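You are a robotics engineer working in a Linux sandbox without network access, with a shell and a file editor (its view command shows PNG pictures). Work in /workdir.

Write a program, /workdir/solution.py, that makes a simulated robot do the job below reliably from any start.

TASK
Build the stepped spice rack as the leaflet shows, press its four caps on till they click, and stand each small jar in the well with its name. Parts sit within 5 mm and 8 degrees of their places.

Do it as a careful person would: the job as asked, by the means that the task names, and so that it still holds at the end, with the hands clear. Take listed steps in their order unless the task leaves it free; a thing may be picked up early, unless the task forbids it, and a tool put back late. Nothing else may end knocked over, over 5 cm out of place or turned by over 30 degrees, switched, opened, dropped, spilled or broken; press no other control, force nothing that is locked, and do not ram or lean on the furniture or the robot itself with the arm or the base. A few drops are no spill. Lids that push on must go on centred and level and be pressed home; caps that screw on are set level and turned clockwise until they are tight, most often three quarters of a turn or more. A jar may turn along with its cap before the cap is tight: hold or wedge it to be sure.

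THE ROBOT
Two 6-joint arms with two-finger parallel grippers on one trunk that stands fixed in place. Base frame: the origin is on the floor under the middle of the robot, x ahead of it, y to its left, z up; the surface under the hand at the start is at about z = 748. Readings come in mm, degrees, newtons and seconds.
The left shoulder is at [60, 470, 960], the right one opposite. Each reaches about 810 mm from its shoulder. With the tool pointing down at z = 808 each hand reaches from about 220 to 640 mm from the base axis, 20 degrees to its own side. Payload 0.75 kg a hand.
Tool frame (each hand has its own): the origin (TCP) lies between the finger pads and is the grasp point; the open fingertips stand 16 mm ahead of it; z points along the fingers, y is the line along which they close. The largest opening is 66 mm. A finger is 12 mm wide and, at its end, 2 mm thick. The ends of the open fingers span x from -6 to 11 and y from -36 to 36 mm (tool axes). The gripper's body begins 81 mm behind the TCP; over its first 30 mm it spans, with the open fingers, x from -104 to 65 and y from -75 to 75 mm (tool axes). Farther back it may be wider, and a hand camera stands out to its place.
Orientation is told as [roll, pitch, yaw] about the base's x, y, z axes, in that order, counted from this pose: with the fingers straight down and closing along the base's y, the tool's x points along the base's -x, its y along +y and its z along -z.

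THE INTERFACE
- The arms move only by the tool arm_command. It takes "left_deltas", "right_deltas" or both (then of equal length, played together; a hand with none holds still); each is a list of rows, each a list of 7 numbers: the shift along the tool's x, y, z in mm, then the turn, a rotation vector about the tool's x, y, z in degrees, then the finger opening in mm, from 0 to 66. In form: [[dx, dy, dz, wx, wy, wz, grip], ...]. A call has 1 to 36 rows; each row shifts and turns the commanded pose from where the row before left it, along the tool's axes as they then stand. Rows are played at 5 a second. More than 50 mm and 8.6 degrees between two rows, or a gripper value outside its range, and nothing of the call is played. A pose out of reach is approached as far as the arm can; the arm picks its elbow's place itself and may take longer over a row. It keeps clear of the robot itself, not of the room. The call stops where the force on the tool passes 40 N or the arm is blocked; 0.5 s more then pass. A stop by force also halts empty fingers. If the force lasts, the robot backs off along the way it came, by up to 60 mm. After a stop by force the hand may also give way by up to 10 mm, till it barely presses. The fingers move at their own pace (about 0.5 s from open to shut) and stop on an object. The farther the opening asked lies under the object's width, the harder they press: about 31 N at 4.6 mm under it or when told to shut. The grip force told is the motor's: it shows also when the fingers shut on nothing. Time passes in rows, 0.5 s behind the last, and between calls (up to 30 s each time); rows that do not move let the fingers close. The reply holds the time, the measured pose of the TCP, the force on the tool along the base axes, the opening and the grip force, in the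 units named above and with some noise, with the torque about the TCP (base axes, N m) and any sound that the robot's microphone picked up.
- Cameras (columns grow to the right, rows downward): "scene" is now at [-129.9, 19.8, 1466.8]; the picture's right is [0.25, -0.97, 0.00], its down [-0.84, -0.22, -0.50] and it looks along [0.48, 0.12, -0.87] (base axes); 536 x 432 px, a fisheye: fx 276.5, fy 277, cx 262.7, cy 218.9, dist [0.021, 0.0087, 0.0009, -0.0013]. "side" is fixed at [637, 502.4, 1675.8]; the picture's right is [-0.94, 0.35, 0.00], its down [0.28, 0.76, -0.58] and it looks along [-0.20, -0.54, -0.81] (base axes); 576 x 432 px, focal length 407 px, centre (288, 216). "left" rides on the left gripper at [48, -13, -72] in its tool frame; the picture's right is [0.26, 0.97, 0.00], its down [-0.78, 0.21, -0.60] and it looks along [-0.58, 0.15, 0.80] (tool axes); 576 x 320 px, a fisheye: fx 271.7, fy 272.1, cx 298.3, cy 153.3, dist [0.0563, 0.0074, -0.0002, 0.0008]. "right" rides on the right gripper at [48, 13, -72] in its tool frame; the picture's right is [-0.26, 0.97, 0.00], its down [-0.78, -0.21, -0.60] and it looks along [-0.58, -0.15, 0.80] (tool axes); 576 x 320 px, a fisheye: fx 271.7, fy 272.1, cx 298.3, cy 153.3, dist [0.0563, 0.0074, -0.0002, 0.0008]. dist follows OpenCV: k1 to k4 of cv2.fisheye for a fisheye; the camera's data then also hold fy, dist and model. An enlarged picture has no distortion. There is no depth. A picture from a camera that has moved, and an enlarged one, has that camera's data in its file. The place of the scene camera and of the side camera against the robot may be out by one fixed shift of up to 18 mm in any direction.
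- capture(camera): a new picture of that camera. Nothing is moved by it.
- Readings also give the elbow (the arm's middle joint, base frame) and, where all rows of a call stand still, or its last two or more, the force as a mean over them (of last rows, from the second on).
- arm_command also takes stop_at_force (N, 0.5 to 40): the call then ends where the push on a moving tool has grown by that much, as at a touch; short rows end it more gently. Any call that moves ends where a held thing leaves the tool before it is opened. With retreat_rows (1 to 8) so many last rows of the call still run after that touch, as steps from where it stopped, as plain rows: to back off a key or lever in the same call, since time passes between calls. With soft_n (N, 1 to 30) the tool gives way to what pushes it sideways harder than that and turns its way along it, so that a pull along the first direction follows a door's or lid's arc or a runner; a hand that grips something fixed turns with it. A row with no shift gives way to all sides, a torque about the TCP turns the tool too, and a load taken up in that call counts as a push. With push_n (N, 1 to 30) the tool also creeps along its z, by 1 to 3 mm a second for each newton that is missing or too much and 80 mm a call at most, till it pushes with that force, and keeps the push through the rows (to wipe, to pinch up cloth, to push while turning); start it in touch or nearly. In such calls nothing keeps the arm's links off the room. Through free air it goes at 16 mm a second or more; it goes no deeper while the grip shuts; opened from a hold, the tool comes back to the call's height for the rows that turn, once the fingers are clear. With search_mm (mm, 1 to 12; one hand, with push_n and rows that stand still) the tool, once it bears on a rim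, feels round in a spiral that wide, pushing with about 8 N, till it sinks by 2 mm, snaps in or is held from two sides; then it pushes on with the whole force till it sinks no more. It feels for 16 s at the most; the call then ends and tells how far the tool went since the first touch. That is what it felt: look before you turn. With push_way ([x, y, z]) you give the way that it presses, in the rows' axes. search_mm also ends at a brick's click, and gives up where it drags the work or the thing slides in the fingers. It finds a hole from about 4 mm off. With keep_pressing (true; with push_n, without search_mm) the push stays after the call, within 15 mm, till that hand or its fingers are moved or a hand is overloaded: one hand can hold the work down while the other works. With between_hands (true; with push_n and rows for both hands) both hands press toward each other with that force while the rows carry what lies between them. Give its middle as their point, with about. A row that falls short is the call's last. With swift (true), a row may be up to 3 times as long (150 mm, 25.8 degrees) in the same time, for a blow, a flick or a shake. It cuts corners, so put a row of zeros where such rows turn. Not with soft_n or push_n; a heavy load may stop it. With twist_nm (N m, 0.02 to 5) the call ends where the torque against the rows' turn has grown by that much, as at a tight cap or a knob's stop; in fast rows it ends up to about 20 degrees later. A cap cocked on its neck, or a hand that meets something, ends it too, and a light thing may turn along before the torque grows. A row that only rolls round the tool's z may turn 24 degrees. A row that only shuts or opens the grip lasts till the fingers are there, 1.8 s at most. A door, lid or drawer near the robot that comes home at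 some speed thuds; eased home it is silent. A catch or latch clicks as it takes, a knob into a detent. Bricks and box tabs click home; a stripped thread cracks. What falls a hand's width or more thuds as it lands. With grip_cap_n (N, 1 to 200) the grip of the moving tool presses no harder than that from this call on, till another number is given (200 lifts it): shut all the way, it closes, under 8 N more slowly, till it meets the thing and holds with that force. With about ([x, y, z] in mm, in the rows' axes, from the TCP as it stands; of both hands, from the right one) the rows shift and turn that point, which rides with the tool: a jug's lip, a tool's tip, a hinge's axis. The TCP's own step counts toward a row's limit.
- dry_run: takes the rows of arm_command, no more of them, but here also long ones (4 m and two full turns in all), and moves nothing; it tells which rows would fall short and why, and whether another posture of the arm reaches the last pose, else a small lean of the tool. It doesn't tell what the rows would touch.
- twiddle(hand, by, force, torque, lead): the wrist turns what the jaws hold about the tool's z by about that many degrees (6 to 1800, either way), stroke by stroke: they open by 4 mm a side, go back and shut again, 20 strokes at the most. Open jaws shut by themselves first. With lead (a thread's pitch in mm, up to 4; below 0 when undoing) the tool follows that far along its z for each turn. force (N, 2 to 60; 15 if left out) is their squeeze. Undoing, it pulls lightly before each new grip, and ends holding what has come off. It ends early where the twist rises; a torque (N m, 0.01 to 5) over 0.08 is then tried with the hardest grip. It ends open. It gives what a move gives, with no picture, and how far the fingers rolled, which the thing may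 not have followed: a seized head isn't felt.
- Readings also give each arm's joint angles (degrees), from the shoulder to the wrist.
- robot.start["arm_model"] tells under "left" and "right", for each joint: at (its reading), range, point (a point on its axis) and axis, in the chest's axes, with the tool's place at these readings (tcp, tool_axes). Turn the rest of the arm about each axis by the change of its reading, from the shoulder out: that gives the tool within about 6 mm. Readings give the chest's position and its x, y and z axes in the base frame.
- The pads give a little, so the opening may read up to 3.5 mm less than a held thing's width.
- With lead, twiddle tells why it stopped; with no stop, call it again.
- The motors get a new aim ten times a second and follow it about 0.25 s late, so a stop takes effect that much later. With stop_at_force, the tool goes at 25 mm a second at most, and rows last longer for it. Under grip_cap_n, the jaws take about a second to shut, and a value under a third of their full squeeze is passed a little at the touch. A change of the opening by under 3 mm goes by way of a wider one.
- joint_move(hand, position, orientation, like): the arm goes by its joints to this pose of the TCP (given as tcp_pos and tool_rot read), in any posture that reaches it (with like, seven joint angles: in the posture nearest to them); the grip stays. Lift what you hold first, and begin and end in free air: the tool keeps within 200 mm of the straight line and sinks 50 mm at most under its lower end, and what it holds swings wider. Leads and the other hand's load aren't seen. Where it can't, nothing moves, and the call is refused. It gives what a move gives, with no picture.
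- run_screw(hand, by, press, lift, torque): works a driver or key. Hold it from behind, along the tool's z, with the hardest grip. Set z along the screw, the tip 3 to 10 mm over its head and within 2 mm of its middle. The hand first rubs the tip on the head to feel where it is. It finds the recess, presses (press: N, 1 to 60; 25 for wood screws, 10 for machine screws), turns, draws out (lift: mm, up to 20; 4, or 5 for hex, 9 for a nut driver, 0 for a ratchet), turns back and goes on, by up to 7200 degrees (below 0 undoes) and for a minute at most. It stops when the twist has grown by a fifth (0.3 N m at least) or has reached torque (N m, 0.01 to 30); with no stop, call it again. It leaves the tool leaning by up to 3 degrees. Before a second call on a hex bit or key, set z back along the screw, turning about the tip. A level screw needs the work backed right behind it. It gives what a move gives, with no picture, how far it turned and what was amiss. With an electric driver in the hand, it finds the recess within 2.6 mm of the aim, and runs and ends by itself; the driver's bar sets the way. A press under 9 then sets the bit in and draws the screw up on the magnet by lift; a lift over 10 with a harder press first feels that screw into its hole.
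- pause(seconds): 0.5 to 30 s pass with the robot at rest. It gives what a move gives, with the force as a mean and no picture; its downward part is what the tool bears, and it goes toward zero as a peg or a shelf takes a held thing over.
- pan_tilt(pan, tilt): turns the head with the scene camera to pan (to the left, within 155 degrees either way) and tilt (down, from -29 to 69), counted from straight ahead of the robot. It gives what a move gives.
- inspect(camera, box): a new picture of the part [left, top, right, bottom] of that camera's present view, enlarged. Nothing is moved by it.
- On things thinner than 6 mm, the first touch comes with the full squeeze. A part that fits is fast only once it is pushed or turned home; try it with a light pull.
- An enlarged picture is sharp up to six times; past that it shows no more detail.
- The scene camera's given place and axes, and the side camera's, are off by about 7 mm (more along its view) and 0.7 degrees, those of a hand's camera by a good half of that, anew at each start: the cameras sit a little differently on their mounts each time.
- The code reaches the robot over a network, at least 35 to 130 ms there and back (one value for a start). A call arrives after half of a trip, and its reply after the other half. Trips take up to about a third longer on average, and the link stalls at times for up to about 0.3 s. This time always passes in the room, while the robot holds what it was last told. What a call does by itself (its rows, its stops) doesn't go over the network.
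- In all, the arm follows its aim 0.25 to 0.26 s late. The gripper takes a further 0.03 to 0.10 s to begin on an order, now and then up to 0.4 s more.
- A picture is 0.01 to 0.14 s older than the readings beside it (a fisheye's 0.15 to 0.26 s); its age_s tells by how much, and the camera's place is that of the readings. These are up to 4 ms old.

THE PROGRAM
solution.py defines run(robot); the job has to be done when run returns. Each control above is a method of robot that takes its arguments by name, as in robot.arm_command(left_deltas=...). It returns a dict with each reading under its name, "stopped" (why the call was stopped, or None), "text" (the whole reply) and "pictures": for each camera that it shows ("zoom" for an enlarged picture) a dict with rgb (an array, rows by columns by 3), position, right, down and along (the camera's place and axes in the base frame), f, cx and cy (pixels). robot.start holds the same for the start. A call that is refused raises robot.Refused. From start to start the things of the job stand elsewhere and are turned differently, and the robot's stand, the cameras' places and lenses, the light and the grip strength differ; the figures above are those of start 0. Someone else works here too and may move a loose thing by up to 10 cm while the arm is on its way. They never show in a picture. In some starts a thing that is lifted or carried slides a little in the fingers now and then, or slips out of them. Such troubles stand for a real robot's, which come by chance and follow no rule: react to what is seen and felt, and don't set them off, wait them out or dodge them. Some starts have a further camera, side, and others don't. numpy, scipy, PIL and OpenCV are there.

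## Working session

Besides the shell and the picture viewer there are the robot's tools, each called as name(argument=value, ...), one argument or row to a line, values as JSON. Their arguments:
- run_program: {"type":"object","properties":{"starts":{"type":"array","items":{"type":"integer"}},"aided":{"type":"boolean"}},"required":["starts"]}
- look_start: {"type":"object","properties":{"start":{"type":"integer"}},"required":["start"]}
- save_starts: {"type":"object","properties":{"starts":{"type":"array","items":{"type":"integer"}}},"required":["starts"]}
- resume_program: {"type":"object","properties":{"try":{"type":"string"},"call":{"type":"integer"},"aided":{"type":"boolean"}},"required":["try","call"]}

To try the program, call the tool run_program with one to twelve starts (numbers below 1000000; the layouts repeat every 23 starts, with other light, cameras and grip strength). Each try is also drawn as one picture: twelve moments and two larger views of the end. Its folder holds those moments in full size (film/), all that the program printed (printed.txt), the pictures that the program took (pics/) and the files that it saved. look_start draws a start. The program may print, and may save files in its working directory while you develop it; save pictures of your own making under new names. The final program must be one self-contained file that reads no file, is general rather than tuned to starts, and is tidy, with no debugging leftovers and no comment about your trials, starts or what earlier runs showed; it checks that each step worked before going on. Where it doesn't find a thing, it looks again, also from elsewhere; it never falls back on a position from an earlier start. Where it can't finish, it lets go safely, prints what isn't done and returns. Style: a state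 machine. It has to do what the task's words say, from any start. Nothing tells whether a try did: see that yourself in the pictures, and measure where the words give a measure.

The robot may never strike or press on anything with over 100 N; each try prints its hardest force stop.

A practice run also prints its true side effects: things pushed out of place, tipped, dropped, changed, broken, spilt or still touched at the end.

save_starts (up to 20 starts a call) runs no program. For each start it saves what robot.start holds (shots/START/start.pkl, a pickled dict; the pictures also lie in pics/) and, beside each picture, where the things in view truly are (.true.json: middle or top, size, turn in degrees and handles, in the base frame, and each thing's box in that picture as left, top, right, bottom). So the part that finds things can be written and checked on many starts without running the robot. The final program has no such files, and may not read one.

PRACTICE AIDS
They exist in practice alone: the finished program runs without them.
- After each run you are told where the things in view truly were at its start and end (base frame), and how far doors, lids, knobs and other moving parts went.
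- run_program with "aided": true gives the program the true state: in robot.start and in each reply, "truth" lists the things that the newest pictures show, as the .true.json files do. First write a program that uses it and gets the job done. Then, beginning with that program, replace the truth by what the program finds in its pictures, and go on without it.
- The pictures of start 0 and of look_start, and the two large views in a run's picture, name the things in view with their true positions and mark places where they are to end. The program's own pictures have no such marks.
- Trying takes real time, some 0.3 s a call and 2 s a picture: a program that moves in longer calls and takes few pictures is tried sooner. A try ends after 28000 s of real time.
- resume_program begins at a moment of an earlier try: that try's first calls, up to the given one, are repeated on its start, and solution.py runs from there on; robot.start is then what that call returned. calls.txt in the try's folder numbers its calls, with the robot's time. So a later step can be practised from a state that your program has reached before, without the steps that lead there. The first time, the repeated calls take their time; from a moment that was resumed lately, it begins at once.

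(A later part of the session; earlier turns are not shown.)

```bash
cd /workdir/dev/parts; cat p10_geometry.py p20_kinematics.py p30_shapes.py p35_kit.py
```

```text
import collections
import contextlib
import itertools
import math
import re
import time

import cv2
import numpy as np
from scipy.optimize import linear_sum_assignment
from scipy.spatial import ConvexHull
from scipy.spatial.transform import Rotation

# ----------------------------------------------------------------------------------------------
# Rigid poses (4 x 4 matrices, millimetres)
# ----------------------------------------------------------------------------------------------

UP = np.array([0.0, 0.0, 1.0])
FINGERS_DOWN = np.diag([-1.0, 1.0, -1.0])


LOGFILE = [None]  # DEV


RECORDS = []  # DEV


def record(kind, arm, before, q, aim):  # DEV
    import sys  # DEV
    RECORDS.append((kind, sys._getframe(2).f_code.co_name, arm.hand, before, q, arm.linkage.solve(aim), arm.q, arm.lead(q, np.zeros(6)), arm.linkage.weight(q), arm.held and arm.held.kind, arm.reply["time_s"]))  # DEV


def log(*words):  # DEV
    if LOGFILE[0]:  # DEV
        print(*words, file=LOGFILE[0], flush=True)  # DEV


def unit(v):
    v = np.asarray(v, float)
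    return v / np.maximum(np.linalg.norm(v, axis=-1, keepdims=True), 1e-12)


def length(v):
    return float(np.linalg.norm(v))


def wrap(degrees):
    return (degrees + 180.0) % 360.0 - 180.0


def rotation(vector):
    """Rotation matrix of a rotation vector in degrees."""
    return cv2.Rodrigues(np.radians(np.asarray(vector, float)))[0]


def rotation_vector(matrix):
    return np.degrees(Rotation.from_matrix(matrix).as_rotvec())


def pose(position=(0, 0, 0), axes=None):
    result = np.eye(4)
    result[:3, 3] = position
    if axes is not None:
        result[:3, :3] = axes
    return result


def flat_pose(x, y, z, yaw):
    return pose((x, y, z), rotation((0, 0, yaw)))


def inverse(frame):
    return pose(-frame[:3, :3].T @ frame[:3, 3], frame[:3, :3].T)


def place(frame, points):
    return np.asarray(points, float) @ frame[:3, :3].T + frame[:3, 3]


def shifted(frame, offset):
    return pose(frame[:3, 3] + offset, frame[:3, :3])


def nudged(frame, twist, centre=None):
    """The frame shifted by twist[:3] and turned by twist[3:] about a centre, in world axes."""
    centre = frame[:3, 3] if centre is None else centre
    turn = rotation(twist[3:])
    return pose(centre + twist[:3] + turn @ (frame[:3, 3] - centre), turn @ frame[:3, :3])


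def twist_between(start, end):
    """The twist for which nudged(start, twist) is end."""
    return np.r_[end[:3, 3] - start[:3, 3], rotation_vector(end[:3, :3] @ start[:3, :3].T)]


def yaw_of(frame):
    return math.degrees(math.atan2(frame[1, 0], frame[0, 0]))


def lean_of(frame):
    """Degrees between the frame's z axis and the vertical."""
    return math.degrees(math.acos(np.clip(frame[2, 2], -1.0, 1.0)))


def tool_axes(heading, tilt=0.0):
    """Fingers down, then tilted forward toward the heading; the hand camera trails behind."""
    return rotation((0, 0, heading)) @ rotation((0, -tilt, 0)) @ FINGERS_DOWN


# ----------------------------------------------------------------------------------------------
# Arm kinematics
# ----------------------------------------------------------------------------------------------

HANDS = ("left", "right")
UPPER_ARM = np.array([60.0, 0.0, 300.0])
FOREARM = 300.0
WRIST_TO_TCP = 200.0


def about_y(degrees):
    c, s = math.cos(math.radians(degrees)), math.sin(math.radians(degrees))
    return np.array([[c, 0.0, s], [0.0, 1.0, 0.0], [-s, 0.0, c]])


def about_z(degrees):
    c, s = math.cos(math.radians(degrees)), math.sin(math.radians(degrees))
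    return np.array([[c, -s, 0.0], [s, c, 0.0], [0.0, 0.0, 1.0]])


class Linkage:
    """One arm: waist, shoulder, elbow, forearm roll, wrist pitch and tool roll, in degrees."""

    def __init__(self, shoulder, mirrored):
        self.shoulder = np.asarray(shoulder, float)
        self.sign = -1.0 if mirrored else 1.0

    def chain(self, q):
        """Tool pose, a point on each joint's axis, and each axis."""
        s = self.sign
        waist = about_z(s * q[0])
        upper = waist @ about_y(q[1])
        fore = upper @ about_y(q[2])
        rolled = fore @ about_z(s * q[3])
        hand = rolled @ about_y(q[4])
        elbow = self.shoulder + upper @ UPPER_ARM
        wrist = elbow + FOREARM * fore[:, 2]
        tool = pose(wrist + WRIST_TO_TCP * hand[:, 2], hand @ about_z(s * q[5]))
        points = np.array([self.shoulder, self.shoulder, elbow, wrist, wrist, wrist])
        axes = np.array([s * UP, waist[:, 1], waist[:, 1], s * fore[:, 2], rolled[:, 1],
                         s * hand[:, 2]])
        return tool, points, axes

    def forward(self, q):
        return self.chain(q)[0]

    def elbow(self, q):
        """The elbow's position for many postures at once."""
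        azimuth = np.radians(self.sign * q[:, 0])
        slope = np.radians(q[:, 1]) + math.atan2(UPPER_ARM[0], UPPER_ARM[2])
        return self.shoulder + length(UPPER_ARM) * np.c_[
            np.sin(slope) * np.cos(azimuth), np.sin(slope) * np.sin(azimuth), np.cos(slope)]

    def jacobian(self, q, point=None):
        """Twist (mm, degrees) of a point that rides with the tool, for one degree of each joint."""
        tool, points, axes = self.chain(q)
        point = tool[:3, 3] if point is None else point
        return np.vstack([np.radians(np.cross(axes, point - points)).T, axes.T])

    def weight(self, q):
        """Torque of the arm's own weight on each joint, in N m."""
        tool, points, axes = self.chain(q)
        centres = ((points[1] + points[2]) / 2, 0.45 * points[2] + 0.55 * points[3],
                   place(tool, (-10.0, 0.0, -120.0)))
        torque = np.zeros(6)
        for centre, newtons, joints in zip(centres, (7.8, 6.9, 8.8), (2, 3, 6)):
            lever = (centre - points[:joints]) / 1000.0
            torque[:joints] += newtons * (lever[:, 0] * axes[:joints, 1]
                                          - lever[:, 1] * axes[:joints, 0])
        return torque

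    def solve(self, tool):
        """Joint angles of the elbow-up posture for one pose or many; NaN where out of reach."""
        reach = tool[..., :3, 3] - WRIST_TO_TCP * tool[..., :3, 2] - self.shoulder
        span, upper = np.linalg.norm(reach, axis=-1), length(UPPER_ARM)
        span = np.where((span > 60.0) & (span < upper + FOREARM), span, np.nan)
        azimuth = np.arctan2(reach[..., 1], reach[..., 0])
        slope = np.arctan2(np.hypot(reach[..., 0], reach[..., 1]), reach[..., 2])
        bend = np.arccos((span**2 - upper**2 - FOREARM**2) / (2 * upper * FOREARM))
        rise = np.arccos((span**2 + upper**2 - FOREARM**2) / (2 * span * upper))
        crook, dip = math.atan2(UPPER_ARM[0], UPPER_ARM[2]), slope - rise + bend
        out = np.stack([np.cos(azimuth), np.sin(azimuth), 0.0 * azimuth], axis=-1)
        sine, cosine = np.sin(dip)[..., None], np.cos(dip)[..., None]
        forearm = np.stack([cosine * out - sine * UP, np.cross(UP, out), sine * out + cosine * UP],
                           axis=-2)
        wrist = forearm @ tool[..., :3, :3]
        pitch = np.arccos(np.clip(wrist[..., 2, 2], -1.0, 1.0))
        twist = np.arctan2(wrist[..., 1, 2], wrist[..., 0, 2])
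        roll = np.arctan2(wrist[..., 2, 1], -wrist[..., 2, 0])
        s = self.sign
        return np.degrees(np.stack([s * azimuth, slope - rise - crook, bend + crook, s * twist,
                                    pitch, s * roll], axis=-1))


# ----------------------------------------------------------------------------------------------
# Shapes: convex solids (for sight lines and clearance) and the outlines that a camera sees
# ----------------------------------------------------------------------------------------------

class Shape:
    """A body made of boxes, convex hulls and solids of revolution about z, in its own frame."""

    def __init__(self):
        self.boxes, self.drums, self.hulls = [], [], []
        self.lines, self.rings, self.turned = [], [], []

    def box(self, low, high, outlined=True):
        low, high = np.array(low, float), np.array(high, float)
        self.boxes.append((low, high))
        if outlined:
            self.prism([(low[0], low[2]), (high[0], low[2]), (high[0], high[2]),
                        (low[0], high[2])], low[1], high[1])
        return self

    def prism(self, profile, near, far):
        """Outline of an (x, z) profile drawn out along y."""
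        for y in (near, far):
            self.loop([(x, y, z) for x, z in profile])
        self.lines += [(np.array([x, near, z]), np.array([x, far, z])) for x, z in profile]
        return self

    def line(self, *corners):
        corners = np.array(corners, float)
        self.lines += list(zip(corners, corners[1:]))
        return self

    def loop(self, corners):
        return self.line(*corners, corners[0])

    def drum(self, x, y, radius, bottom, top):
        self.drums.append((x, y, radius, bottom, top))
        return self

    def hull(self, points):
        self.hulls.append(np.unique(ConvexHull(points).equations.round(6), axis=0))
        return self

    def ring(self, x, y, z, radius, faces=None):
        """A circular edge; a soft one between two faces shows only where it is the silhouette."""
        self.rings.append((np.array([x, y, z], float), radius, faces))
        return self

    def lathe(self, x, y, profile):
        """Silhouette of a (radius, z) profile, given from the bottom up."""
        self.turned += [(np.array([x, y, 0.0]), a, b) for a, b in zip(profile, profile[1:])]
        steps = np.diff(profile, axis=0)
        for (radius, z), *faces in zip(profile[1:], steps, steps[1:]):
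            self.ring(x, y, z, radius, faces)
        return self

    def corners(self):
        """For each box and drum, points whose hull it is."""
        angle = np.arange(12) * math.pi / 6
        circle = np.c_[np.cos(angle), np.sin(angle), np.zeros(12)]
        found = [np.array(list(itertools.product(*zip(low, high)))) for low, high in self.boxes]
        return found + [np.vstack([radius * circle + (x, y, z) for z in ends])
                        for x, y, radius, *ends in self.drums]

    def bounds(self):
        lows = [low for low, _ in self.boxes] + [(x - r, y - r, z) for x, y, r, z, _ in self.drums]
        highs = [top for _, top in self.boxes] + [(x + r, y + r, z) for x, y, r, _, z in self.drums]
        return np.min(lows, axis=0), np.max(highs, axis=0)

    @property
    def middle(self):
        return np.mean(self.bounds(), axis=0)

    def outline(self, eye, focal, pitch):
        """Points about pitch pixels apart on all edges, and half the edge piece at each."""
        lines = list(self.lines)
        for centre, (r0, z0), (r1, z1) in self.turned:
            seen = eye - centre
            distance = math.hypot(seen[0], seen[1])
            facing = (r0 + (seen[2] - z0) * (r1 - r0) / (z1 - z0)) / max(distance, 1e-6)
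            if abs(facing) < 1.0:
                for side in (-1.0, 1.0):
                    angle = math.atan2(seen[1], seen[0]) + side * math.acos(facing)
                    out = np.array([math.cos(angle), math.sin(angle), 0.0])
                    lines.append((centre + r0 * out + z0 * UP, centre + r1 * out + z1 * UP))
        points, halves = [np.zeros((0, 3))], [np.zeros((0, 3))]
        if lines:
            starts, ends = np.array(lines).transpose(1, 0, 2)
            away = np.linalg.norm(np.linspace(starts, ends, 3) - eye, axis=2).mean(axis=0)
            pixels = np.linalg.norm(ends - starts, axis=1) * focal / away
            counts = np.clip(np.rint(pixels / pitch), 1, 60).astype(int)
            pieces = np.repeat((ends - starts) / counts[:, None], counts, axis=0)
            number = np.arange(len(pieces)) - np.repeat(np.cumsum(counts) - counts, counts)
            points.append(np.repeat(starts, counts, axis=0) + (number[:, None] + 0.5) * pieces)
            halves.append(0.38 * pieces)
        for centre, radius, faces in self.rings:
            pixels = radius * focal / length(centre - eye)
            count = int(np.clip(2 * math.pi * pixels / pitch, 10 + 6 * (pixels > 16.0), 48))
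            angle = np.arange(count) * 2 * math.pi / count
            out = np.c_[np.cos(angle), np.sin(angle), np.zeros(count)]
            if faces:
                sight = eye - centre - radius * out
                below, above = (rise * (sight * out).sum(axis=1) > run * sight[:, 2]
                                for run, rise in faces)
                out = out[below != above]
            half = radius * min(2.4 / count, math.sqrt(0.5 / pixels))
            points.append(centre + radius * out)
            halves.append(out[:, (1, 0, 2)] * (-half, half, 0.0))
        return np.vstack(points), np.vstack(halves)

    def blocks(self, eye, points, margin):
        """Whether the solids, grown by margin, cut each sight line from the eye to a point."""
        ray = points - eye
        ray = np.where(np.abs(ray) < 1e-9, 1e-9, ray)
        hit = np.zeros(len(points), bool)
        for low, high in self.boxes:
            t0, t1 = (low - margin - eye) / ray, (high + margin - eye) / ray
            enter, leave = np.minimum(t0, t1).max(axis=1), np.maximum(t0, t1).min(axis=1)
            hit |= (enter < leave) & (enter < 1.0) & (leave > 0.0)
        for faces in self.hulls:
            rate = ray @ faces[:, :3].T + 1e-12
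            t = (margin - faces[:, :3] @ eye - faces[:, 3]) / rate
            enter = np.where(rate < 0.0, t, -np.inf).max(axis=1)
            leave = np.where(rate > 0.0, t, np.inf).min(axis=1)
            hit |= (enter < leave) & (enter < 1.0) & (leave > 0.0)
        for x, y, radius, bottom, top in self.drums:
            offset = eye[:2] - (x, y)
            a, b = (ray[:, :2] ** 2).sum(axis=1), ray[:, :2] @ offset
            root = b * b - a * (offset @ offset - (radius + margin) ** 2)
            width = np.sqrt(np.maximum(root, 0.0))
            t0, t1 = (bottom - margin - eye[2]) / ray[:, 2], (top + margin - eye[2]) / ray[:, 2]
            enter = np.maximum((-b - width) / a, np.minimum(t0, t1))
            leave = np.minimum((-b + width) / a, np.maximum(t0, t1))
            hit |= (root > 0.0) & (enter < leave) & (enter < 1.0) & (leave > 0.0)
        return hit

    def distance(self, points):
        """Signed distance from each point to the solids."""
        nearest = np.full(len(points), np.inf)
        gaps = [np.maximum(low - points, points - high) for low, high in self.boxes]
        gaps += [np.c_[np.hypot(points[:, 0] - x, points[:, 1] - y) - radius,
                       np.maximum(bottom - points[:, 2], points[:, 2] - top)]
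                 for x, y, radius, bottom, top in self.drums]
        for gap in gaps:
            outside = np.sqrt((np.maximum(gap, 0.0) ** 2).sum(axis=1))
            nearest = np.minimum(nearest, outside + np.minimum(gap.max(axis=1), 0.0))
        return nearest


class Body:
    """A shape at a pose."""

    def __init__(self, shape, frame, name=""):
        self.shape, self.frame, self.name = shape, frame, name

    @property
    def position(self):
        return self.frame[:3, 3]


# ----------------------------------------------------------------------------------------------
# The kit. Each part's origin is the middle of its underside. In the finished rack x runs from
# the front to the back and y to the left.
# ----------------------------------------------------------------------------------------------

TABLE_TOP, BOARD_TOP = 748.0, 760.0
BOARD_HALF = np.array([169.7, 429.5])
HOLDERS = ((-105.0, 90.0), (-105.0, -90.0))
PLINTH_HEIGHT, GROOVE_DEPTH = 20.0, 12.0
SIDE_Y = 145.0
LOW_PEG, HIGH_PEG = (-42.4, 30.0), (21.0, 78.0)
PEG_HEIGHT = 24.0
SHELF_THICKNESS, WELL_DEPTH, WELL_PITCH = 14.0, 7.0, 51.0
RAIL_SEAT = (63.5, 105.0)
JAR_RADIUS, JAR_HEIGHT = 20.0, 70.0
CAP_RADIUS, CAP_HEIGHT = 9.0, 17.0
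WEIGHTS = {"side": 0.7, "shelf": 1.3, "rail": 0.3, "jar": 0.7, "cap": 0.0}


def plinth_shape():
    shape = Shape().box((-88, -162, 0), (88, 162, PLINTH_HEIGHT))
    for y in (SIDE_Y, -SIDE_Y):
        shape.loop([(x, y + across, PLINTH_HEIGHT) for x, across in
                    ((-75.6, -5.5), (75.6, -5.5), (75.6, 5.5), (-75.6, 5.5))])
    return shape


def side_shape():
    low, high = LOW_PEG[1], HIGH_PEG[1]
    shape = Shape().prism([(-75, 0), (75, 0), (75, 125), (69, 125), (69, 115), (58, 115), (58, 125),
                           (52, 125), (52, high), (-10, high), (-10, low), (-75, low)], -5, 5)
    for front, back, top in ((-75, 75, low), (-10, 75, high), (52, 75, 115), (52, 58, 125),
                             (69, 75, 125)):
        shape.box((front, -5, 0), (back, 5, top), outlined=False)
    for x, z in (LOW_PEG, HIGH_PEG):
        shape.drum(x, 0, 4.0, z, z + PEG_HEIGHT - 0.5).ring(x, 0, z + PEG_HEIGHT - 0.2, 3.5)
        shape.lathe(x, 0, [(4.0, z), (4.0, z + PEG_HEIGHT - 1.0)])
    return shape


def shelf_shape():
    shape = Shape().box((-28, -156, 0), (28, 156, SHELF_THICKNESS))
    for well in range(-2, 3):
        shape.ring(0, well * WELL_PITCH, SHELF_THICKNESS, 21.0)
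    for y in (SIDE_Y, -SIDE_Y):
        shape.ring(0, y, SHELF_THICKNESS, 4.5)
    return shape


def rail_shape():
    inner, outer = SIDE_Y - 5.8, SIDE_Y + 5.8
    shape = Shape()
    for near, far, bottom in ((-158, 158, 10), (-inner, inner, 0), (outer, 158, 0),
                              (-158, -outer, 0)):
        shape.box((-5, near, bottom), (5, far, 20), outlined=False)
    half = [(inner, 0), (inner, 10), (outer, 10), (outer, 0), (158, 0), (158, 20)]
    profile = half + [(-y, z) for y, z in reversed(half)]
    for x in (-5, 5):
        shape.loop([(x, y, z) for y, z in profile])
    shape.lines += [(np.array([-5.0, y, z]), np.array([5.0, y, z])) for y, z in profile]
    return shape


def jar_shape():
    spice, filling, lid, top = 18.3, 46.5, 56.2, 70.6
    shape = Shape().drum(0, 0, spice, 0, top).drum(0, 0, JAR_RADIUS, lid, top - 1.0)
    for z, radius in ((top, 19.0), (top, 17.5), (lid, JAR_RADIUS), (filling, spice), (3.0, spice)):
        shape.ring(0, 0, z, radius)
    shape.lathe(0, 0, [(spice, 3.0), (spice, filling)])
    return shape.lathe(0, 0, [(JAR_RADIUS, lid), (JAR_RADIUS, top - 1.0), (19.0, top)])


def cap_shape():
    shoulder, crown, foot = 12.3, 6.05, 8.8
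    shape = Shape().drum(0, 0, CAP_RADIUS, 0, shoulder).drum(0, 0, crown, 0, CAP_HEIGHT)
    shape.ring(0, 0, CAP_HEIGHT, crown).ring(0, 0, 0, foot)
    return shape.lathe(0, 0, [(foot, 0), (CAP_RADIUS, shoulder), (crown, CAP_HEIGHT)])


def board_shape():
    """The work board, from the middle of its top, with the two holders for the sides."""
    shape = Shape().box((*-BOARD_HALF, TABLE_TOP - BOARD_TOP), (*BOARD_HALF, 0))
    for x, y in HOLDERS:
        for near in (-16.0, 5.6):
            shape.box((x + near, y - 30, 0), (x + near + 10.4, y + 30, 13))
    return shape


def leaflet_shape():
    """The leaflet on its easel, from the middle of its lower edge."""
    half, depth, height = 212.0, 140.0, 275.0
    shape = Shape().line((0, -half, 3), (0, half, 3))
    for y in (half, -half):
        shape.line((0, y, 3), (depth / 3, y, height / 3 + 2))
    for step in np.arange(8) / 8:
        shape.box((depth * step + 2, -half, 0), (depth + 20, half, height * step + 3), False)
    return shape


SHAPES = {"plinth": plinth_shape(), "side": side_shape(), "shelf": shelf_shape(),
          "rail": rail_shape(), "jar": jar_shape(), "cap": cap_shape(), "board": board_shape(),
          "leaflet": leaflet_shape()}


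class Part(Body):
    """A thing of the job. Once it is mounted, seated is its pose in the plinth's frame."""

    def __init__(self, kind, frame, name="", shape=None):
        super().__init__(shape or SHAPES[kind], frame, name or kind)
        self.kind = kind
        self.seated = None

    @property
    def mounted(self):
        return self.seated is not None

    @property
    def round(self):
        return self.kind in ("jar", "cap")

    @property
    def middle(self):
        return place(self.frame, self.shape.middle)

    @property
    def upright(self):
        return lean_of(self.frame) < 30.0

    def overlaps(self, other):
        """Whether the two reach well into each other."""
        low, high = self.shape.bounds()
        points = np.vstack([box_points(low + 4.0, high - 4.0, 5.0), self.shape.middle])
        points = place(inverse(other.frame) @ self.frame, points[self.shape.distance(points) < -3.0])
        return other.kind != "board" and bool((other.shape.distance(points) < -1.0).any())

    def doubt(self, shift, turn, frame=None):
        """The spread of the pose, about a frame or else in world axes about the part's middle."""
        frame = pose(self.middle) if frame is None else frame
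        scatter = own_spread(frame, shift, turn)
        if self.round:
            scatter[3:] -= np.outer(self.frame[:3, 2], self.frame[:3, 2]) @ scatter[3:]
        return [self], np.where(np.abs(scatter) > 1e-6, scatter, 0.0), frame[:3, 3]

    def resting_doubt(self):
        """The doubt about a loose part that has not been seen from nearby."""
        if self.round:
            return self.doubt((3.0, 3.0, 0.7), (0.0, 0.0, 5.0))
        shift = {"rail": (2.5, 6.0, 0.7), "shelf": (3.0, 3.0, 1.5), "side": (3.0, 3.0, 0.7)}
        return self.doubt(shift[self.kind], (0.5, 3.0 * (self.kind == "shelf"), 1.5), self.frame)
```

```bash
cd /workdir/dev/parts; cat p40_fitting.py p45_gripper.py
```

```text
# ----------------------------------------------------------------------------------------------
# Pictures, and the fitting of known outlines to the edges in them
# ----------------------------------------------------------------------------------------------

class View:
    """One picture with its lens; frame is the camera's pose (x right, y down, z ahead)."""

    def __init__(self, picture, frame=None):
        self.rgb = np.ascontiguousarray(picture["rgb"][:, :, :3])
        self.height, self.width = self.rgb.shape[:2]
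        self.focal = np.array([picture["f"], picture.get("fy", picture["f"])], float)
        self.centre = np.array([picture["cx"], picture["cy"]], float)
        self.fisheye = picture["dist"] if picture.get("model") == "fisheye" else None
        if self.fisheye is None:
            self.centre -= 0.5
        axes = np.array([picture["right"], picture["down"], picture["along"]], float).T
        left, _, right = np.linalg.svd(axes)
        self.told = pose(picture["position"], left @ right)
        self.frame = self.told if frame is None else frame
        self.tone = cv2.GaussianBlur(self.rgb.astype(np.float32) + 24.0, (0, 0), 0.7)
        self.screens = []

    @property
    def position(self):
        return self.frame[:3, 3]

    def project(self, points):
        local = (np.asarray(points, float) - self.position) @ self.frame[:3, :3]
        if self.fisheye is None:
            flat = local[..., :2] / np.maximum(local[..., 2:], 1e-3)
        else:
            radius = np.maximum(np.linalg.norm(local[..., :2], axis=-1, keepdims=True), 1e-9)
            angle = np.arctan2(radius, local[..., 2:])
            bent = angle * np.polyval([*self.fisheye[::-1], 1.0], angle**2)
            flat = local[..., :2] * bent / radius
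        return flat * self.focal + self.centre

    def rays(self, pixels):
        """World directions through pixels of an enlarged picture."""
        flat = (np.asarray(pixels, float) - self.centre) / self.focal
        return unit(np.concatenate([flat, np.ones_like(flat[..., :1])], -1) @ self.frame[:3, :3].T)

    def on_level(self, pixels, z):
        rays = self.rays(pixels)
        return self.position + rays * (z - self.position[2]) / rays[..., 2:]

    def inside(self, pixels, border=3.0):
        return ((pixels[..., 0] > border) & (pixels[..., 0] < self.width - 1 - border)
                & (pixels[..., 1] > border) & (pixels[..., 1] < self.height - 1 - border))

    def sees(self, points, bodies, margin=-0.25):
        """Which points are in the picture and hidden by no body."""
        seen = self.inside(self.project(points))
        for body, grown in [(b, margin) for b in bodies] + self.screens:
            if seen.any():
                into = inverse(body.frame)
                seen[seen] = ~body.shape.blocks(place(into, self.position),
                                                place(into, points[seen]), grown)
        return seen

    def sample(self, image, pixels):
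        grid = np.asarray(pixels, np.float32)
        flat = grid.reshape(-1, grid.shape[-2], 2) if grid.ndim > 2 else grid[None]
        values = cv2.remap(image, flat, None, cv2.INTER_LINEAR, borderMode=cv2.BORDER_REPLICATE)
        return values.reshape(grid.shape[:-1] + image.shape[2:])


def spread(shift=0.0, turn=0.0):
    """Six standard deviations as a matrix that maps unit normal numbers to a twist."""
    return np.diag(np.r_[np.broadcast_to(shift, 3), np.broadcast_to(turn, 3)].astype(float))


def own_spread(frame, shift=0.0, turn=0.0):
    """As spread, along the frame's own axes."""
    return np.kron(np.eye(2), frame[:3, :3]) @ spread(shift, turn)


class Unknown:
    """One rigid displacement to be found, shared by some bodies or views."""

    def __init__(self, members, scatter, centre=None):
        self.members = members if isinstance(members, list) else [members]
        self.scatter = scatter[:, np.abs(scatter).max(axis=0) > 0.0]
        self.centre = self.members[0].position.copy() if centre is None else np.array(centre)
        self.twist = np.zeros(6)
        self.covariance = self.scatter @ self.scatter.T


class Fit:
    """Moves bodies and cameras until the bodies' outlines lie on edges in the pictures."""

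    PITCH = 14.0
    EDGE_CONTRAST = 0.03
    EDGE_NOISE = 0.6

    def __init__(self, views, bodies, unknowns, screens=()):
        self.views, self.bodies, self.unknowns = views, bodies, unknowns
        self.screens = list(bodies) + list(screens)
        self.origin = {m: m.frame for u in unknowns for m in u.members}
        stops = np.cumsum([0] + [u.scatter.shape[1] for u in unknowns])
        self.slots = [slice(a, b) for a, b in zip(stops, stops[1:])]
        self.state = np.zeros(stops[-1])
        self.covariance = np.eye(stops[-1])
        self.owner, self.matched = np.zeros(0, int), np.zeros(0, bool)
        self.random = np.random.default_rng(0)

    def apply(self, state):
        self.state = state
        for member, frame in self.origin.items():
            member.frame = frame
        for unknown, slot in zip(self.unknowns, self.slots):
            unknown.twist = unknown.scatter @ state[slot]
            for member in unknown.members:
                member.frame = nudged(member.frame, unknown.twist, unknown.centre)

    def probes(self, view):
        """Visible outline pieces: pixel, half length, normal, slope by state, and body."""
        points, halves, owner = [], [], []
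        for index, body in enumerate(self.bodies):
            eye = place(inverse(body.frame), view.position)
            local, half = body.shape.outline(eye, view.focal[0], self.PITCH)
            points.append(place(body.frame, local))
            halves.append(half @ body.frame[:3, :3].T)
            owner.append(np.full(len(local), index))
        points, halves, owner = np.vstack(points), np.vstack(halves), np.concatenate(owner)
        keep = view.inside(view.project(points))
        points, halves, owner = points[keep], halves[keep], owner[keep]
        ends = np.vstack([points - halves, points + halves])
        ends += 1.2 * unit(view.position - ends)
        keep = view.sees(ends, self.screens).reshape(2, -1).all(axis=0)
        points, halves, owner = points[keep], halves[keep], owner[keep]
        pixels = view.project(points)
        along = view.project(points + halves) - pixels
        normal = unit(along[:, ::-1] * (1.0, -1.0))
        gain = np.stack([((view.project(points + step) - pixels) * normal).sum(axis=1) * 100.0
                         for step in np.eye(3) * 0.01], axis=1)
        slope = np.zeros((len(points), len(self.state)))
        for unknown, slot in zip(self.unknowns, self.slots):
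            share = np.array([b in unknown.members for b in self.bodies], float)[owner]
            share -= view in unknown.members
            lever = np.radians(np.cross(points - unknown.centre - unknown.twist[:3], gain))
            slope[:, slot] = share[:, None] * (np.c_[gain, lever] @ unknown.scatter)
        keep = np.linalg.norm(along, axis=1) > 0.7
        return pixels[keep], along[keep], normal[keep], slope[keep], owner[keep]

    def measure(self, reach=None):
        """Edge strength across every visible piece of outline, up to reach pixels away."""
        found = [(view, *self.probes(view)) for view in self.views]
        slope = np.vstack([f[4] for f in found])
        self.owner = np.concatenate([f[5] for f in found])
        self.matched = np.zeros(len(slope), bool)
        if len(slope) < 6:
            return None, None
        if reach is None:
            reach = int(np.clip(2.8 * np.percentile(np.linalg.norm(slope, axis=1), 85), 6, 110))
        across = np.arange(-reach - 1.0, reach + 2.0)[None, None, :, None]
        lengthwise = np.linspace(-1.0, 1.0, 7)[None, :, None, None]
        strengths = []
        for view, pixels, along, normal, _, _ in found:
            if len(pixels):
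                grid = (pixels[:, None, None] + lengthwise * along[:, None, None]
                        + across * normal[:, None, None])
                profile = view.sample(view.tone, grid).mean(axis=1)
                window = np.ones((1, 7))
                level = np.sqrt(cv2.dilate(profile, window) * cv2.erode(profile, window))[:, 1:-1]
                step = np.sqrt((((profile[:, 2:] - profile[:, :-2]) / level / 2) ** 2).mean(axis=2))
                strengths.append(step * view.inside(grid[:, 3, 1:-1], 1.0))
        return slope, np.vstack(strengths)

    def peaks(self, strength):
        """Merit of each local maximum of edge strength (else zero) and its exact offset."""
        before, here, after = strength[:, :-2], strength[:, 1:-1], strength[:, 2:]
        sharp = here - 0.7 * cv2.blur(strength, (9, 1))[:, 1:-1]
        merit = np.where((here >= before) & (here > after) & (sharp > 0.002),
                         sharp / (np.abs(sharp) + self.EDGE_CONTRAST / 3), 0.0)
        shift = 0.5 * (before - after) / np.minimum(before - 2 * here + after, -1e-9)
        middle = (merit.shape[1] - 1) // 2
        return merit, np.arange(-middle, middle + 1) + np.clip(shift, -0.5, 0.5)

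    def search(self, starts):
        """Wide search: many trial displacements, each drawn onto ever nearer edges."""
        slope, strength = self.measure()
        if slope is None:
            return
        merit, offset = self.peaks(strength)
        rows, middle = np.arange(len(slope)), (merit.shape[1] - 1) // 2
        gap = np.arange(-middle, middle + 1)[:, None] - np.arange(-middle, middle + 1)
        trials = np.vstack([np.zeros((1, len(self.state))),
                            self.random.normal(0.0, 1.1, (starts, len(self.state))) - self.state])
        first = min(max(middle / 6.0, 1.5), 9.0)
        for width, survivors in zip(np.geomspace(first, 1.0, 5), (120, 60, 30, 12, 1)):
            bell = np.exp(-0.5 * (gap / width) ** 2)
            mass = merit**2 @ bell
            pull = (merit**2 * offset) @ bell / np.maximum(mass, 1e-9)
            value = mass / (0.35 + mass)
            for refine in range(4):
                moved = trials @ slope.T
                at = np.clip(np.rint(moved).astype(int) + middle, 0, 2 * middle)
                weight = value[rows, at] * (np.abs(moved) <= middle)
                score = weight.sum(axis=1) - 0.5 * ((trials + self.state) ** 2).sum(axis=1)
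                keep = np.argsort(-score)[:survivors if refine == 3 else 200]
                trials, moved, at, weight = trials[keep], moved[keep], at[keep], weight[keep]
                if refine < 3:
                    weight = weight / width**2
                    normal = np.einsum("tp,pi,pj->tij", weight, slope, slope, optimize=True)
                    push = (weight * (pull[rows, at] - moved)) @ slope - trials - self.state
                    normal += np.eye(len(self.state))
                    trials = trials + 1.5 * np.linalg.solve(normal, push[..., None])[..., 0]
        self.apply(self.state + trials[0])

    def polish(self, widths):
        """Weighted least squares on the nearest edges."""
        slope, strength = self.measure(6)
        if slope is None:
            return
        merit, offset = self.peaks(strength)
        rows, change = np.arange(len(slope)), np.zeros(len(self.state))
        for width in widths:
            miss = offset - (slope @ change)[:, None]
            worth = merit * np.exp(-0.5 * (miss / width) ** 2)
            best = worth.argmax(axis=1)
            miss, weight = miss[rows, best], worth[rows, best] / self.EDGE_NOISE**2
            normal = (slope.T * weight) @ slope + np.eye(len(change))
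            change += np.linalg.solve(normal, slope.T @ (weight * miss) - self.state - change)
        self.matched = (np.abs(miss) < 1.2) & (merit[rows, best] > 0.3)
        self.slope, self.covariance = slope, np.linalg.inv(normal)
        self.apply(self.state + change)

    def run(self, starts=1500, rounds=1):
        """Fits from the given poses, and again from poses picked by chance while the fit is poor."""
        best = None
        for number in range(rounds):
            if number:
                self.apply(self.random.normal(0.0, 0.8, len(self.state)))
            if starts:
                self.search(starts)
            self.polish((2.5, 2.0, 1.5, 1.2))
            if best is None or self.evidence() > best[0]:
                best = self.evidence(), self.state
            if self.support()[0] > 0.72:
                break
        self.apply(best[1])
        self.polish((1.2, 1.0, 0.9))
        for unknown, slot in zip(self.unknowns, self.slots):
            unknown.covariance = unknown.scatter @ self.covariance[slot, slot] @ unknown.scatter.T
        return self

    def drop(self, unknown):
        """Takes one displacement back."""
        state = self.state.copy()
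        state[self.slots[self.unknowns.index(unknown)]] = 0.0
        self.apply(state)

    def support(self, *members):
        """The share of the visible outline that lies on edges, and how many pieces do."""
        chosen = self.matched[np.array([body in members or not members
                                        for body in self.bodies])[self.owner]]
        return (float(chosen.mean()) if len(chosen) else 0.0), int(chosen.sum())

    def weakest(self, unknown):
        """The support among those pieces that tell most about the least supported displacement."""
        if not self.matched.any():
            return 0.0
        slope = self.slope[:, self.slots[self.unknowns.index(unknown)]]
        told, borne = slope.T @ slope, slope[self.matched].T @ slope[self.matched]
        prior = np.eye(len(told))
        return float(np.linalg.eigvals(np.linalg.solve(told + prior, borne + prior)).real.min())

    def bears_out(self, unknown):
        share, count = self.support(*unknown.members)
        return share > 0.5 and count >= 6 and self.weakest(unknown) > 0.2

    def evidence(self):
        """Ranks rival fits of the same pictures."""
        return self.matched.sum() - 0.5 * len(self.matched) - 0.2 * self.state @ self.state


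# ----------------------------------------------------------------------------------------------
# The gripper's form, in tool axes
# ----------------------------------------------------------------------------------------------

FULL_OPENING = 66.0
FINGERTIP = np.array([4.5, 0.0, 16.5])
LINK_RADIUS = 45.0
FINGER_SECTIONS = np.array([  # depth behind the tip, x from, x to, y from, y to
    (0.0, -1.0, 10.5, 0.0, 2.0), (16.0, -6.5, 13.0, 0.0, 8.2), (45.0, -17.0, 18.0, 0.0, 20.0),
    (64.0, -25.0, 30.0, 0.0, 27.0), (92.0, -25.0, 30.0, 0.0, 27.0)])
HAND_BOXES = (((-36, -75, -112), (30, 75, -77)), ((28, -32, -100), (66, 32, -67)),
              ((-114, -25, -140), (-60, 25, -86)), ((-62, -25, -130), (-30, 25, -90)),
              ((-40, -40, -240), (40, 40, -112)))


def finger_points(opening, depths, across=2):
    """Points around both fingers at these depths behind the tips: (finger, depth, point, xyz)."""
    depths = np.asarray(depths, float)
    x0, x1, y0, y1 = (np.interp(depths, FINGER_SECTIONS[:, 0], column)
                      for column in FINGER_SECTIONS.T[1:])
    points = np.array([[np.c_[x, side * (opening / 2 + y), FINGERTIP[2] - depths]
                        for x in np.linspace(x0, x1, across) for y in (y0, y1)]
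                       for side in (1, -1)])
    return points.transpose(0, 2, 1, 3)


def box_points(low, high, pitch):
    """Points about pitch apart on the faces of a box."""
    ticks = [np.linspace(a, b, math.ceil((b - a) / pitch) + 1) for a, b in zip(low, high)]
    grid = np.stack(np.meshgrid(*ticks), axis=-1).reshape(-1, 3)
    return grid[((grid == low) | (grid == high)).any(axis=1)]


def gripper_shape(opening, boxes):
    shape = Shape()
    for finger in finger_points(opening, FINGER_SECTIONS[:, 0]):
        for near, far in zip(finger, finger[1:]):
            shape.hull(np.vstack([near, far]))
    for low, high in boxes:
        shape.box(low, high, outlined=False)
    return shape
```

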